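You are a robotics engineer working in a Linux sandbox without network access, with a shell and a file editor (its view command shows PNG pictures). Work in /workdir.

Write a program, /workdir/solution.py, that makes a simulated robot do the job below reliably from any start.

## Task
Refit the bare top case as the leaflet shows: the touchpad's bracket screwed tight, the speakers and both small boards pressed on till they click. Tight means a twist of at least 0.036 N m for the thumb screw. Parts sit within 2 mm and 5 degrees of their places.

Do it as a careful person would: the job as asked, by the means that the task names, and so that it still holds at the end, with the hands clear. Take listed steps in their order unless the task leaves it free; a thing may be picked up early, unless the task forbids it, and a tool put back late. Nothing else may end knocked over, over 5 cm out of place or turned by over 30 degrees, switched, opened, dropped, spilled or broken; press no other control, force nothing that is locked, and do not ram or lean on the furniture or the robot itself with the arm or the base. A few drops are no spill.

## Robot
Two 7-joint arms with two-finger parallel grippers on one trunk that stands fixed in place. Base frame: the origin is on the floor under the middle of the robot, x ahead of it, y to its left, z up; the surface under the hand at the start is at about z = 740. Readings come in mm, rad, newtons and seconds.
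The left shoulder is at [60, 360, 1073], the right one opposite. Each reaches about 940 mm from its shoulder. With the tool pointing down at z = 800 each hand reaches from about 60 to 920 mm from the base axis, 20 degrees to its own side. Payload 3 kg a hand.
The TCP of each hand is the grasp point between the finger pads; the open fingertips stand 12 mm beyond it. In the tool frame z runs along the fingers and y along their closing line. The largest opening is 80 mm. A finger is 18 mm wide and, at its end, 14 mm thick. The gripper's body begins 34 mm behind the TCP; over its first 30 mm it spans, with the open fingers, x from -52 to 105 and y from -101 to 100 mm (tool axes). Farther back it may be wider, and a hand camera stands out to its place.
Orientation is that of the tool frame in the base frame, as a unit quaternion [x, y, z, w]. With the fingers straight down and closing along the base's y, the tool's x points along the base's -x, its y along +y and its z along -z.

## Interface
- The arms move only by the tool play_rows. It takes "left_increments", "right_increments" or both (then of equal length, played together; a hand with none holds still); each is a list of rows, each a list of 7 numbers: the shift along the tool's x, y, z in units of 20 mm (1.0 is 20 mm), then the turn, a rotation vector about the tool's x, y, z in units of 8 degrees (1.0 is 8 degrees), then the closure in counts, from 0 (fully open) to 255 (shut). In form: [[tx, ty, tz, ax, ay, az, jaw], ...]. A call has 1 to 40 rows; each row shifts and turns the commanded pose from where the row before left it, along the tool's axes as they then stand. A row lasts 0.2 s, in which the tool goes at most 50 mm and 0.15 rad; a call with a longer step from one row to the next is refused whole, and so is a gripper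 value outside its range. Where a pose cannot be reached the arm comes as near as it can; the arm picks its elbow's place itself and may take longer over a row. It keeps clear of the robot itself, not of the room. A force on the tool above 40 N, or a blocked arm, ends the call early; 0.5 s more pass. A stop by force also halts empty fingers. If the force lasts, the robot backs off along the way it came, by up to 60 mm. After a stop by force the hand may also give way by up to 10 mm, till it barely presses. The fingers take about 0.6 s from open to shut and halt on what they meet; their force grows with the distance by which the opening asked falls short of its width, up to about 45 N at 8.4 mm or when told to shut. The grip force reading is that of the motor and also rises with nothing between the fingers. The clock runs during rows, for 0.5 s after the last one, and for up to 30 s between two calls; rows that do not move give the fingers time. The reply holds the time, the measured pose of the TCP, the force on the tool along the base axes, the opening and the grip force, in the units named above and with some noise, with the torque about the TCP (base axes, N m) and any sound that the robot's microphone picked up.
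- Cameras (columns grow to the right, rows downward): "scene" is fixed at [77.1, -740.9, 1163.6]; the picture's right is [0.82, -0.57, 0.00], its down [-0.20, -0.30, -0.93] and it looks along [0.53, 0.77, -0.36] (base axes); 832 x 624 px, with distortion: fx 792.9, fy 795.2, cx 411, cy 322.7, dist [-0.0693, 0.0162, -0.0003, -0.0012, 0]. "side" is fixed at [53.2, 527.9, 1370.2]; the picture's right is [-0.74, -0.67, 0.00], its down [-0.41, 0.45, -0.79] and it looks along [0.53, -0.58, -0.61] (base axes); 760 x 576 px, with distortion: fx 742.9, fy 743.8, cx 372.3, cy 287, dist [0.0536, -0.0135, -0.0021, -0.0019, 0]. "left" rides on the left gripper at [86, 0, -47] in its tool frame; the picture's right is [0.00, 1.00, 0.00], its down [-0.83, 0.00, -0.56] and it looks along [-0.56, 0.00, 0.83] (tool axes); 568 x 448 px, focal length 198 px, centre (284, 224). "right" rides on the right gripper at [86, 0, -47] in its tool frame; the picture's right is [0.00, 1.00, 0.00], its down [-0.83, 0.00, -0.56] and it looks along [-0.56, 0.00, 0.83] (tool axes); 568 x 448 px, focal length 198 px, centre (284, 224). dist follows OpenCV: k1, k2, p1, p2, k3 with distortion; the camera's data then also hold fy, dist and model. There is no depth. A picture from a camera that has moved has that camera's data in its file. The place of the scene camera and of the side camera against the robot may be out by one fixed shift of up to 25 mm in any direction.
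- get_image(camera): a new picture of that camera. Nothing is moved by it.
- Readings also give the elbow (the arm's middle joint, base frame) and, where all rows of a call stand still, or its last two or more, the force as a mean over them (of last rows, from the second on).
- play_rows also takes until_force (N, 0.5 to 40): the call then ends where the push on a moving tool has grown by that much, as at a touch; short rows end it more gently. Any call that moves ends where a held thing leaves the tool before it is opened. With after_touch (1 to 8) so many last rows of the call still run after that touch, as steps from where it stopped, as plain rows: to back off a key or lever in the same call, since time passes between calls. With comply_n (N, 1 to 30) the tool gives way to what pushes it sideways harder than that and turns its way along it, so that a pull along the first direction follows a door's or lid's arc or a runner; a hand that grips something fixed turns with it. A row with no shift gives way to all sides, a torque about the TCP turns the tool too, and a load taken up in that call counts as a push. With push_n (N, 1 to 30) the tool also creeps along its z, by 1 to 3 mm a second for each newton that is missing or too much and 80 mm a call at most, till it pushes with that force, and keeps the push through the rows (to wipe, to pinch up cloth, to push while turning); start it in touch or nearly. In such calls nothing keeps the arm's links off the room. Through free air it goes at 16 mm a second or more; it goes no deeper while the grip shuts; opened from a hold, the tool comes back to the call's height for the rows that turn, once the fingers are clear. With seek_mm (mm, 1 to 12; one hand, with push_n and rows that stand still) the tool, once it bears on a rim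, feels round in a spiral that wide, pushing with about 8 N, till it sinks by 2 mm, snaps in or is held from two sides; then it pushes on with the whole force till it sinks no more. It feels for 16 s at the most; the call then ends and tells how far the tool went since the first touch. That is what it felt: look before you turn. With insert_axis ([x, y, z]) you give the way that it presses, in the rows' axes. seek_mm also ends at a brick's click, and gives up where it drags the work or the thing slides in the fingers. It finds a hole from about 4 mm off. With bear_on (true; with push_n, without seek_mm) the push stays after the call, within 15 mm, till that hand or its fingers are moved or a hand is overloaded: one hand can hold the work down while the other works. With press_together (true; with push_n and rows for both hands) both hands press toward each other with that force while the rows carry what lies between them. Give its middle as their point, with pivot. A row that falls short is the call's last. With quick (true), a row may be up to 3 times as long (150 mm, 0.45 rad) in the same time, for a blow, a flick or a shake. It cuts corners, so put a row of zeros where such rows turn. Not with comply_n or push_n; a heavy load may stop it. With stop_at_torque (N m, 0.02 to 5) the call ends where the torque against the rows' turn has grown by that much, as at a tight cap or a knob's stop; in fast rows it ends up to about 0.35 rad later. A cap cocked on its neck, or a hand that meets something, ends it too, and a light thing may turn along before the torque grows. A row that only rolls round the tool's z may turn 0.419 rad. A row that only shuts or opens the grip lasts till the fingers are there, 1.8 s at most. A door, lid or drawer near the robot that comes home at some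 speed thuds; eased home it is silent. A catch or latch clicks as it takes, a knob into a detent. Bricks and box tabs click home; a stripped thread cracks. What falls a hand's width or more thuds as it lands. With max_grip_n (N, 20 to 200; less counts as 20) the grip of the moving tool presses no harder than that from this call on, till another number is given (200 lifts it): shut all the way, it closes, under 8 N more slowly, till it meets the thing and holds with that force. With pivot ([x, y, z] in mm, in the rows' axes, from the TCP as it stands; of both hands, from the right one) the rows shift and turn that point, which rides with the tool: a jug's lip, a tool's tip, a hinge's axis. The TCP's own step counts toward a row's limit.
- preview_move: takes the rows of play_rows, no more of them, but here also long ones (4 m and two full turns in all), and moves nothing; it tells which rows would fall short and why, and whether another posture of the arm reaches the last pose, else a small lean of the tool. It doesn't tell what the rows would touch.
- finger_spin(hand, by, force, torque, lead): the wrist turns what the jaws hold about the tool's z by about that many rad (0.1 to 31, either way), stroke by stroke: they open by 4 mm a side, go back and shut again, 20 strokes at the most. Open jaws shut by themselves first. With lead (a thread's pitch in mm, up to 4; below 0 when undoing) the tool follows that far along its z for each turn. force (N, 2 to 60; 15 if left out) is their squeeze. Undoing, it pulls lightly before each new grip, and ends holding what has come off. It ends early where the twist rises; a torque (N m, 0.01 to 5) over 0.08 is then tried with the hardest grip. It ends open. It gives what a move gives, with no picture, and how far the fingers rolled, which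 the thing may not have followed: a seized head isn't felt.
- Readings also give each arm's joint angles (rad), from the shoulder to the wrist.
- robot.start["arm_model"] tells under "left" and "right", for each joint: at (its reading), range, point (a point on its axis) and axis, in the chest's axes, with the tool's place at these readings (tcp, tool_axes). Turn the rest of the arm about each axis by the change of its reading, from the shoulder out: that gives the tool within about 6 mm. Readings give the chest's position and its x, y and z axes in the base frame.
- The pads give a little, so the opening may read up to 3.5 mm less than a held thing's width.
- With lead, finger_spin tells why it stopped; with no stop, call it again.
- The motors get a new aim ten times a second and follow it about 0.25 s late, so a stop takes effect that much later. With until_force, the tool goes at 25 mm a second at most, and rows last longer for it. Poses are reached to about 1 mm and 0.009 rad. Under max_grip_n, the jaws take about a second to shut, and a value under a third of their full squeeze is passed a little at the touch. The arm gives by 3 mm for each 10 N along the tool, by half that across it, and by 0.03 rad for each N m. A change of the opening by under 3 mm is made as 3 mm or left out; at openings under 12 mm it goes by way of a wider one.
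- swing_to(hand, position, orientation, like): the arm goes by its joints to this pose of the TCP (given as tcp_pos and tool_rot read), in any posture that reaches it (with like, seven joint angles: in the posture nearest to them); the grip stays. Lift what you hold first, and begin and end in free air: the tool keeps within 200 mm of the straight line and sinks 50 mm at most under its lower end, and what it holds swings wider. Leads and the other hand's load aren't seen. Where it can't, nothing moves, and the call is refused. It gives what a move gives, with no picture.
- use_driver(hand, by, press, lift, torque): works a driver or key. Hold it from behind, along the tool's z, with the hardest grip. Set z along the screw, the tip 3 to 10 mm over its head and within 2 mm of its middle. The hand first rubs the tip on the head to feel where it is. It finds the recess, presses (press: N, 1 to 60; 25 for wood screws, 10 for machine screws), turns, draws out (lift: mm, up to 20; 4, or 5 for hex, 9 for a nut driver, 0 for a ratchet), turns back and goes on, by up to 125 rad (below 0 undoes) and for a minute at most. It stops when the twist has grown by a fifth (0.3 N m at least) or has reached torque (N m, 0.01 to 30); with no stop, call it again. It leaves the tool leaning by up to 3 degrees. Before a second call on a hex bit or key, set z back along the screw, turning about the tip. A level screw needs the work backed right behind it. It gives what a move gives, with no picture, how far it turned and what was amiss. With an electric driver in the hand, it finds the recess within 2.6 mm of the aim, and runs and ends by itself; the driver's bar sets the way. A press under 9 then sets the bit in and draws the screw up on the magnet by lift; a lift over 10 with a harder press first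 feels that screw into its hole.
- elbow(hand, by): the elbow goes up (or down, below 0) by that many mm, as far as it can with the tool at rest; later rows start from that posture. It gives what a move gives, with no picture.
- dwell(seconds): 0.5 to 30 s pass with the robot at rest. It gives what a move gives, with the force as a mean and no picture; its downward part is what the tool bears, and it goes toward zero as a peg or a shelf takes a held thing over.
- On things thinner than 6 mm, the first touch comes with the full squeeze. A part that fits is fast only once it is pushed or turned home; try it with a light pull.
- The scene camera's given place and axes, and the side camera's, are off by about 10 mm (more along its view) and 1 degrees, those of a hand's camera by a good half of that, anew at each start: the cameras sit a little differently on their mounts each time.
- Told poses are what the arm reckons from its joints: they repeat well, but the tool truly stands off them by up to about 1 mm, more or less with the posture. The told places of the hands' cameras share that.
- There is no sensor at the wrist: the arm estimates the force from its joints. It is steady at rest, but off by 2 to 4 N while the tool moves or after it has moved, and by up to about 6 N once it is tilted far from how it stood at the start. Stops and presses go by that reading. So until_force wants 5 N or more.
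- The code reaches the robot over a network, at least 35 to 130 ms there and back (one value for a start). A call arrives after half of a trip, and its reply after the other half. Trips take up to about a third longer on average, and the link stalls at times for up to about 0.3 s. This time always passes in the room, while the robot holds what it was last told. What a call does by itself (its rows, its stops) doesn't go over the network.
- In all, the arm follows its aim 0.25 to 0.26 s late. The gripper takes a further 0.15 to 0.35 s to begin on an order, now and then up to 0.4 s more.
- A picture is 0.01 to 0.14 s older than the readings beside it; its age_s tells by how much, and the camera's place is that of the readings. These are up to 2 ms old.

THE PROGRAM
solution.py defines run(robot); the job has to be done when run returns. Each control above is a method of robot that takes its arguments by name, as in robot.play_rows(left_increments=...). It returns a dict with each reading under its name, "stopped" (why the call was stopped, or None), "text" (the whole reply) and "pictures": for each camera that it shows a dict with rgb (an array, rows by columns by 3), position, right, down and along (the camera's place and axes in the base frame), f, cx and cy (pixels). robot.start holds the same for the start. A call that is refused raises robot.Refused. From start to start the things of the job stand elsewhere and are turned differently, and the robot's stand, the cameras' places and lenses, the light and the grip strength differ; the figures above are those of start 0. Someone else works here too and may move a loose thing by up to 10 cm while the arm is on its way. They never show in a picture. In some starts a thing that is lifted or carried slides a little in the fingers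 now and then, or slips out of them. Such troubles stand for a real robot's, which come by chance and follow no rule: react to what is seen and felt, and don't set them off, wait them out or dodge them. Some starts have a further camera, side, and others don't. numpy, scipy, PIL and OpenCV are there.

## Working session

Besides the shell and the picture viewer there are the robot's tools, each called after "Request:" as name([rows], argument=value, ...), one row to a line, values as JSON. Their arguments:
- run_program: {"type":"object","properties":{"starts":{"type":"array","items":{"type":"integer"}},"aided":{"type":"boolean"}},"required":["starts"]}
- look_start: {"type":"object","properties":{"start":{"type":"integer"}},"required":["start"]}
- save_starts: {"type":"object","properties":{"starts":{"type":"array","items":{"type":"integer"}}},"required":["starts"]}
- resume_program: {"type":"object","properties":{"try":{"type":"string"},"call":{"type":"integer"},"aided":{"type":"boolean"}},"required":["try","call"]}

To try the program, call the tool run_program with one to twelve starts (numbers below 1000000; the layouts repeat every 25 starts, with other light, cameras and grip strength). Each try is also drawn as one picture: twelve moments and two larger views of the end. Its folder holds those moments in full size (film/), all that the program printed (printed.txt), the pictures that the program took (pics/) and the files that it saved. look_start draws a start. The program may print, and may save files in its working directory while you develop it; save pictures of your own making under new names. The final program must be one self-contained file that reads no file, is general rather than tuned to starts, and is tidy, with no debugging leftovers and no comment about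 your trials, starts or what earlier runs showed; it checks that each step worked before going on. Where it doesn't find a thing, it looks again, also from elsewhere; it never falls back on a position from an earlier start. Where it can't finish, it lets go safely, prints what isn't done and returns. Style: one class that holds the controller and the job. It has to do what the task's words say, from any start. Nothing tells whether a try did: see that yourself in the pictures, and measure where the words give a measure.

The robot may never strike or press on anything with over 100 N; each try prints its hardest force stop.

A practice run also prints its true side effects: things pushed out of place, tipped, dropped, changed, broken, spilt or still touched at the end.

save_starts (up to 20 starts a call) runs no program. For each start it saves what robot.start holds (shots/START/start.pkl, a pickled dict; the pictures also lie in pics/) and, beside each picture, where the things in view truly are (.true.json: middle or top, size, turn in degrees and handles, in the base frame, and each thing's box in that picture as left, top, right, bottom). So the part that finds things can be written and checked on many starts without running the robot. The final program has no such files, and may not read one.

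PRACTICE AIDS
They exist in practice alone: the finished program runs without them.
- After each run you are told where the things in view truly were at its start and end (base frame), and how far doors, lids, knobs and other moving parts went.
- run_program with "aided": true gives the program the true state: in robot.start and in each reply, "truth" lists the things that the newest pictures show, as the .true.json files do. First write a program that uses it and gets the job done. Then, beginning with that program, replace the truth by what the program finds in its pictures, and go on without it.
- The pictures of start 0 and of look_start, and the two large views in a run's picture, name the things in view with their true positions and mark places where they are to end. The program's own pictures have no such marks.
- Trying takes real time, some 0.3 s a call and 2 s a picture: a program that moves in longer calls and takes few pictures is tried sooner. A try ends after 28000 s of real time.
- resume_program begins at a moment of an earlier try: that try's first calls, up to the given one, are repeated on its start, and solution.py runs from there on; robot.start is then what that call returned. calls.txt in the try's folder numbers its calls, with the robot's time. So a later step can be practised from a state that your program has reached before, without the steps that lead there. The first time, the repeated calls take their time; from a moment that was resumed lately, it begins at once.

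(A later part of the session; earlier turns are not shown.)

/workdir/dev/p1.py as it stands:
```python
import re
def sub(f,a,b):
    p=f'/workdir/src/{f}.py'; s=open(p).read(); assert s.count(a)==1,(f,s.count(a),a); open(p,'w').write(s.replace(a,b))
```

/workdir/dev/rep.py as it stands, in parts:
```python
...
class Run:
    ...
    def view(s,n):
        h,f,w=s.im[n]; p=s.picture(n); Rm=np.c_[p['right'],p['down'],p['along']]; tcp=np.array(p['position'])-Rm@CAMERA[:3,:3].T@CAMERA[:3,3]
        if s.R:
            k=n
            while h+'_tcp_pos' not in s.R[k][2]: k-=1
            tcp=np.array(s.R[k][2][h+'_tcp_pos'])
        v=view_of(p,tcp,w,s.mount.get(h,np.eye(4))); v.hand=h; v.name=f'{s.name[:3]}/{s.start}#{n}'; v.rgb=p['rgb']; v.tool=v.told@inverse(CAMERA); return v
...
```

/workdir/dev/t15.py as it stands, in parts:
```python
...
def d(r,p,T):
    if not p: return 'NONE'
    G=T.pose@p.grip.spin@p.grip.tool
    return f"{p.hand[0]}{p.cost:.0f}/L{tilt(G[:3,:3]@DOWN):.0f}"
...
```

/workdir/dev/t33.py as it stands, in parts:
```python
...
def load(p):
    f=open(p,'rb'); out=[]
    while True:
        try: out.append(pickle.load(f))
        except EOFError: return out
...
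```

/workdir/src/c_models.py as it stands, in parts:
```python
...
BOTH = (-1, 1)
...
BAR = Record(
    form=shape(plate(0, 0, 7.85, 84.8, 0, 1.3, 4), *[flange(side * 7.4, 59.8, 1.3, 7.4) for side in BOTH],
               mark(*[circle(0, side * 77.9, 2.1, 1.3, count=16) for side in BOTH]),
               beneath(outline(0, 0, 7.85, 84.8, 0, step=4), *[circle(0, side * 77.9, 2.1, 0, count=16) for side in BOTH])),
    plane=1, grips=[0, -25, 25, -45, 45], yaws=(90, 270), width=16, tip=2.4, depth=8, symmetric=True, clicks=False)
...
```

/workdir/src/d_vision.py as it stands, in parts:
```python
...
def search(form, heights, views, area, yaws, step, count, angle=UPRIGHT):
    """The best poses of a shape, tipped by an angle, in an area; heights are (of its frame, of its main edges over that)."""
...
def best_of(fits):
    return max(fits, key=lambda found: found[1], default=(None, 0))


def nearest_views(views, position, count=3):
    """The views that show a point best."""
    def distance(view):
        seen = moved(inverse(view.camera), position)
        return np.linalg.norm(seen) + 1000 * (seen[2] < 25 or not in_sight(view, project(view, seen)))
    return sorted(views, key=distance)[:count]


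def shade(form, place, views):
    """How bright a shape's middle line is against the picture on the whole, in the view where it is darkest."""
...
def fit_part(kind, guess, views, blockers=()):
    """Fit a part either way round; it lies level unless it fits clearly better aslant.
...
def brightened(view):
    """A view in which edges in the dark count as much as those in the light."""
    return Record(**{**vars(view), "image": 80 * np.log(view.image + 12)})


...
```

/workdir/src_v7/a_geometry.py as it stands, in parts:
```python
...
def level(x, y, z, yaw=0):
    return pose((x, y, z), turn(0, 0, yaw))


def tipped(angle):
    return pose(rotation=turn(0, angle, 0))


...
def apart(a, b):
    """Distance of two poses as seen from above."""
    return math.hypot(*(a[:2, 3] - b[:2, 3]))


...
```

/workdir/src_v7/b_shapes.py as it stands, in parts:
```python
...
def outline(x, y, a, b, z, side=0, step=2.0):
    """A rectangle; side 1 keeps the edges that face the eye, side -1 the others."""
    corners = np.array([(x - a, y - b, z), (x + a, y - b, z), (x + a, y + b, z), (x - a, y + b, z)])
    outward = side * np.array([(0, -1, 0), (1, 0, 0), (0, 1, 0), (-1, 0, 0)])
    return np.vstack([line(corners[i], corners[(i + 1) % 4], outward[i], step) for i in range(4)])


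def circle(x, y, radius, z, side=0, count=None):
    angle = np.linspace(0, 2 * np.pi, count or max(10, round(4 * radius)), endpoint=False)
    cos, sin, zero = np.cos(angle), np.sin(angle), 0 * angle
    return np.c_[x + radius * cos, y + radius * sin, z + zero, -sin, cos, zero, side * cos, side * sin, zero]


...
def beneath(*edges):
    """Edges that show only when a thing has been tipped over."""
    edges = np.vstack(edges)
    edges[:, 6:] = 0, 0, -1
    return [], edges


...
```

View /workdir/pics/a.png

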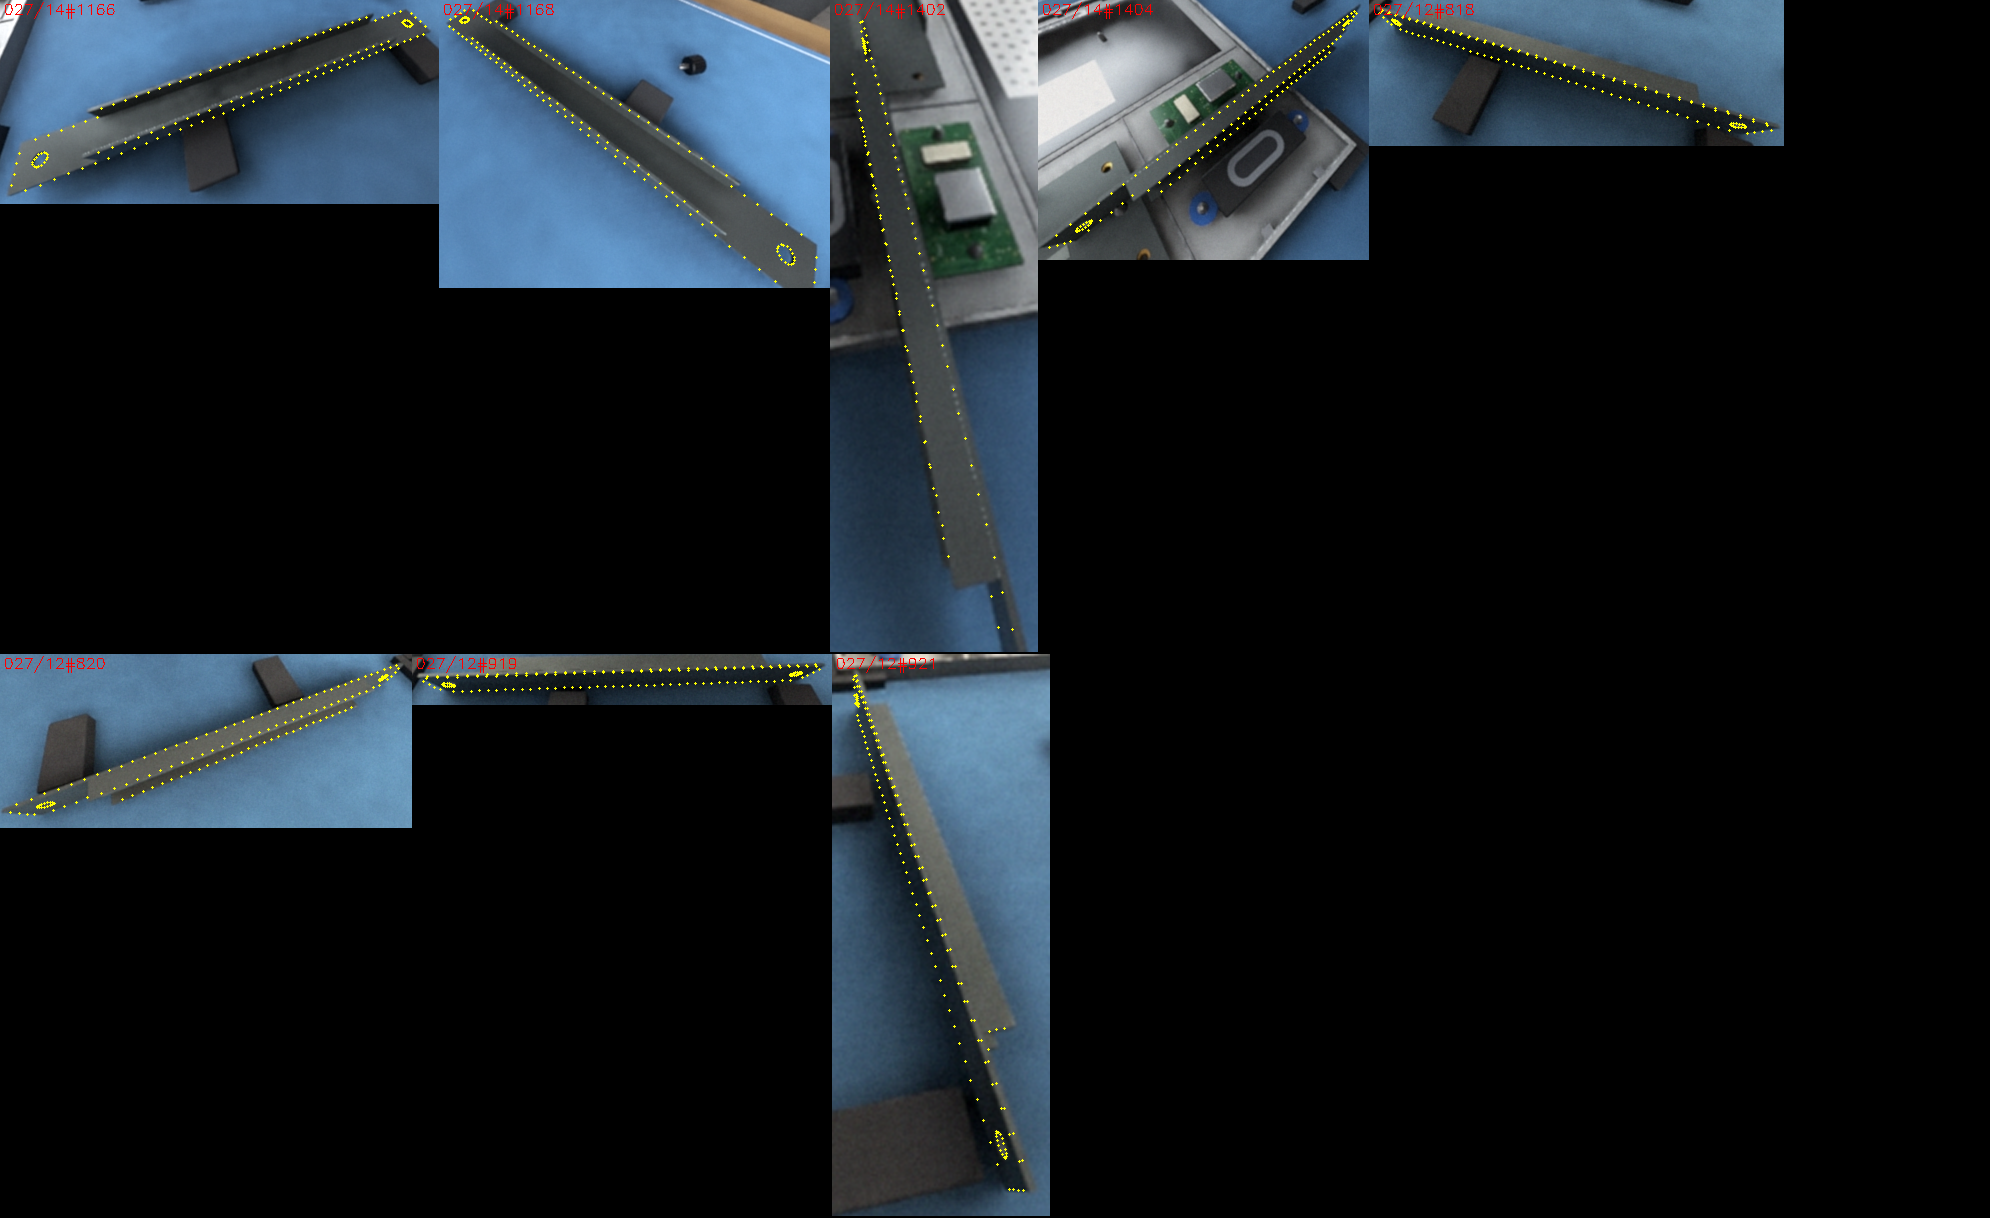

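```bash
cd /workdir/dev; cat > p74.py <<'E'
from p1 import sub
sub('c_models','''               beneath(outline(0, 0, 7.85, 84.8, 0, step=4), *[circle(0, side * 77.9, 2.1, 0, count=16) for side in BOTH])),
''','''               beneath(outline(0, 0, 7.85, 84.8, 0, step=4), outline(0, 0, 7.9, 59.8, 7.4, step=4),
                       *[circle(0, side * 77.9, 2.1, 0, count=16) for side in BOTH])),
''')
sub('e_grips','kind.tip + 3))','kind.tip))')
E
python p74.py; python t71.py | grep -i 'rim'; cat > t73.py <<'E'
from rep import *
out=[]
for run in sys.argv[2:]:
    R=Run(run); last=[]
    for l in R.lines:
        if m:=re.search(r'#(\d+) image',l): last.append(int(m[1]))
        if m:=re.search(r'(fit|find)_part (bar) .*?\[(22|\. \.)\].*-> \[<(\S+) (\S+) (\S+) y(\S+) t(\S+)> ([\d.]+)\]',l):
            if float(m[9])<0.42: continue
            T=R.case['right']@level(*map(float,m.group(4,5,6,7))); t=float(m[8])
            vs=nearest_views([R.view(n) for n in last[-(22 if m[3]=='22' else 2):]],T[:3,3])
            Ts=[T] if t<12 else [T@tipped(t),T@tipped(-t)]
            a=best_of(fit_part(BAR,x,vs) for x in Ts); vb=[Record(**{**vars(brightened(v)),'light':80*np.log(v.light+12)*1.42}) for v in vs]
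            b=best_of(fit_part(BAR,x,vb) for x in Ts)
            out.append((m[3],run,tuple(map(float,m.group(4,5,8,9))),a[1],b[1],shade(BAR.form,b[0],vs),apart(a[0],b[0])))
pickle.dump(out,open(sys.argv[1],'wb'))
E
(OMP_NUM_THREADS=1 python t73.py a.pkl $(ls ../runs | grep -E '^02[35]') 027_start6 027_start4 &  OMP_NUM_THREADS=1 python t73.py b.pkl $(ls ../runs | grep -E '^02[46]') 027_start12 027_start14; wait); cat > t74.py <<'E'
import pickle,numpy as np
np.set_printoptions(precision=2,suppress=True)
o=pickle.load(open('a.pkl','rb'))+pickle.load(open('b.pkl','rb'))
def true(x):
    a,b=x[2][:2]; return np.hypot(a+105,b+275)<4 or np.hypot(a-46,b)<3
for w in ('22','. .'):
    T=[x for x in o if true(x) and x[0]==w]; print(w,len(T),*[np.percentile([x[k] for x in T],[0,2,10,50,90]) for k in (3,4)])
print('; '.join('%s %s (%.0f,%.0f,t%.0f) %.2f %.2f'%(x[0][0],x[1][2]+x[1][9:],*x[2][:3],x[3],x[4]) for x in o if not true(x) and x[5]<0.67 and x[2][0]<140 and min(x[3:5])<0.66))
E
python t74.py
```

```text
13 bar by rim ('sweep', ('right', array([-100.7,   39. ,   15. ]), 179, 20), array([-30.,   0.,   0.])) 3s
13 speaker by rim pick left w43.1 c9.1 tool t20 -> [-150.   30.   -4.] roll -0 t20 0s
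13 speaker by side rim pick right w43.1 c8.9 tool t20 -> [-150.   30.   -4.] roll -0 t20 0s
13 port by rim pick right w15.2 c2.8 tool t0 -> [-150.   30.   -4.] roll -0 t0 0s
13 bracket by rim ('sweep', ('left', array([-130.3,   20. ,   11.5]), -90, 0), array([-30.,   0.,   0.])) 2s
13 bracket by side rim the fingers cannot get at it 1s
22 109 [0.56 0.58 0.62 0.69 0.77] [0.51 0.55 0.61 0.68 0.75]
. . 160 [0.36 0.38 0.5  0.69 0.77] [0.38 0.4  0.52 0.66 0.77]
. 3252 (5,-130,t15) 0.43 0.40; . 512 (-85,-240,t11) 0.64 0.62; . 512 (-85,-243,t16) 0.66 0.60; . 512 (-81,-30,t26) 0.46 0.48; . 512 (-84,-243,t20) 0.42 0.43; 2 512 (-86,-61,t0) 0.22 0.38; . 512 (-84,-242,t0) 0.38 0.37; . 512 (-19,-144,t14) 0.43 0.42; . 512 (-86,-61,t0) 0.48 0.41; . 513 (-1,-87,t0) 0.56 0.54; . 513 (-1,-85,t3) 0.55 0.57; . 513 (-1,-85,t3) 0.55 0.50; . 513 (-174,60,t0) 0.70 0.65; . 513 (-174,60,t0) 0.68 0.60; . 513 (-174,61,t0) 0.65 0.64; . 513 (-174,60,t0) 0.69 0.62; 2 513 (-174,60,t0) 0.67 0.61; . 513 (-175,60,t0) 0.65 0.61; . 53 (6,-68,t0) 0.49 0.50; . 53 (20,-51,t0) 0.64 0.59; . 76 (17,-56,t0) 0.57 0.48; . 76 (17,-56,t0) 0.63 0.58; . 76 (8,-69,t3) 0.55 0.60; . 76 (-104,7,t8) 0.43 0.41; . 76 (-30,7,t9) 0.36 0.35; 2 76 (-104,5,t0) 0.63 0.62; . 76 (-101,8,t14) 0.34 0.35; . 76 (-130,4,t0) 0.35 0.50; 2 74 (-105,26,t0) 0.65 0.64; . 74 (-89,-253,t14) 0.52 0.54; . 74 (-10,-36,t69) 0.41 0.44; 2 74 (-84,-250,t86) 0.60 0.57; . 74 (-84,-249,t90) 0.61 0.64; . 74 (-84,-249,t90) 0.61 0.64; . 74 (-49,-163,t5) 0.42 0.40; . 74 (-49,-159,t6) 0.50 0.50; . 4286 (46,4,t0) 0.47 0.48; . 613 (-11,-103,t0) 0.57 0.33; . 613 (41,-5,t21) 0.64 0.60; . 613 (41,-5,t25) 0.60 0.57; . 613 (-101,28,t0) 0.52 0.50; 2 613 (-101,40,t0) 0.59 0.62; . 613 (-102,39,t0) 0.56 0.47; 2 613 (-102,39,t7) 0.62 0.68; . 613 (-101,39,t0) 0.52 0.49; . 613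 (-103,40,t2) 0.59 0.49; . 613 (-102,39,t0) 0.61 0.52; 2 613 (-101,39,t0) 0.56 0.66; . 613 (-101,39,t0) 0.46 0.49; . 613 (-101,40,t8) 0.53 0.62; . 616 (43,-1,t37) 0.74 0.62; . 616 (-171,-1,t0) 0.80 0.66; . 617 (44,-8,t11) 0.73 0.59; . 617 (-163,-120,t0) 0.64 0.65; . 617 (-28,-45,t0) 0.47 0.39; 2 617 (-27,-40,t4) 0.61 0.62; . 617 (1,-22,t0) 0.77 0.61; . 620 (-12,-136,t28) 0.46 0.48; . 712 (-92,-250,t0) 0.65 0.76; . 712 (-91,-246,t2) 0.45 0.66; . 712 (-101,-4,t20) 0.45 0.47; . 712 (-8,-111,t79) 0.63 0.64; . 712 (-96,-13,t102) 0.39 0.41; 2 712 (-102,-3,t10) 0.62 0.70; . 712 (-103,-6,t0) 0.57 0.53; . 712 (-89,30,t58) 0.48 0.44; 2 712 (-103,-4,t0) 0.63 0.69; . 712 (-25,-50,t3) 0.61 0.57; . 712 (-16,-56,t88) 0.58 0.51; . 712 (-104,-4,t0) 0.67 0.58; . 712 (-15,-140,t0) 0.63 0.61; . 712 (81,-65,t14) 0.69 0.62; . 712 (71,-57,t10) 0.43 0.32; 2 712 (-87,-250,t87) 0.66 0.62; . 712 (-87,-250,t87) 0.49 0.50; . 712 (-87,-250,t87) 0.49 0.50; 2 712 (-86,-250,t86) 0.60 0.50; . 712 (-86,-250,t90) 0.48 0.50; . 712 (-86,-250,t90) 0.49 0.49; 2 712 (-86,-250,t82) 0.55 0.52; . 712 (-85,-251,t74) 0.56 0.53; . 712 (-84,-250,t62) 0.63 0.53; . 714 (-69,-208,t6) 0.51 0.51; . 714 (-92,-248,t0) 0.58 0.61; . 714 (-92,-248,t0) 0.58 0.61; . 714 (-88,-33,t0) 0.43 0.38; 2 714 (-103,-9,t0) 0.59 0.59; . 714 (-18,8,t25) 0.49 0.47; . 714 (-82,-56,t36) 0.54 0.51; 2 714 (-103,-9,t0) 0.50 0.54; . 714 (-104,-9,t0) 0.62 0.59; 2 714 (-110,-9,t0) 0.58 0.54; . 714 (-110,-9,t0) 0.60 0.57; . 714 (-110,-9,t0) 0.61 0.42; . 714 (-110,-9,t0) 0.54 0.66; . 714 (-121,-8,t0) 0.63 0.63; . 714 (-121,-11,t0) 0.63 0.62; . 714 (-94,-250,t0) 0.61 0.58; . 714 (-94,-250,t0) 0.61 0.58; . 714 (-93,-250,t0) 0.54 0.54; . 714 (-93,-250,t0) 0.54 0.54; . 714 (-92,-250,t0) 0.56 0.56; . 714 (-92,-250,t0) 0.56 0.56; . 714 (-47,-124,t92) 0.53 0.50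; 2 714 (-47,-124,t91) 0.50 0.46; 2 714 (-47,-124,t91) 0.48 0.46; 2 714 (-47,-124,t93) 0.53 0.47; . 714 (-47,-125,t94) 0.51 0.59; . 714 (-46,-125,t93) 0.47 0.55
```

```bash
cd /workdir; cat build.sh; wc -l src/*; ls; ls dev | head -120
```

```text
#!/bin/bash
cd /workdir; cat src/[a-f]_*.py > solution.py
[ "$1" = dev ] && cat dev/harness.py >> solution.py
python -c "import ast;ast.parse(open('solution.py').read())" && wc -l solution.py
   94 src/a_geometry.py
  145 src/b_shapes.py
  124 src/c_models.py
  346 src/d_vision.py
  102 src/e_grips.py
  821 src/f_class.py
 1632 total
build.sh
dev
lst.py
pics
runs
shots
solution.py
src
src_v1
src_v2
src_v3
src_v4
src_v5
src_v6
src_v7
start0
a.out
a.pkl
b.out
b.pkl
ba.pkl
ba.py
ba2.pkl
ba2.py
base.py
cal.pkl
core.py
dims.py
ds.pkl
ds.py
ds0.pkl
ds1.pkl
e1.py
e10.py
e11.py
e12.py
e2.py
e3.py
e4.py
e5.py
e6.py
e7.py
e8.py
e9.py
ex0.pkl
ex0.txt
ex1.pkl
ex1.txt
ey0.pkl
ey1.pkl
geo.py
harness.py
ik.py
lib.py
lib_old.py
mc1.txt
mc2.txt
mk7.py
models.py
mont.py
ns.py
ns0.pkl
ns1.pkl
ns_ev.py
o.png
p1.py
p2.py
p3.py
p70.py
p71.py
p72.py
p73.py
p74.py
rect.py
rep.py
sh.sh
show.py
show.sh
show2.py
t1.py
t10.py
t11.py
t12.py
t13.py
t14.py
t15.py
t16.py
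t17.py
t18.py
t19.py
t2.py
t20.py
t21.py
t22.py
t23.py
t23b.py
t24.py
t25.py
t26.py
t27.py
t28.py
t29.py
t3.py
t30.py
t31.py
t32.py
t33.py
t34.py
t35.py
t36.py
t37.py
t38.py
t39.py
t4.py
t40.py
t41.py
t42.py
t43.py
t44.py
t45.py
t46.py
t47.py
t48.py
t49.out
t49.py
t5.py
t50.py
t51.py
t52.py
t53.py
t54.py
t55.py
t56.py
t57.py
t58.py
t59.py
```

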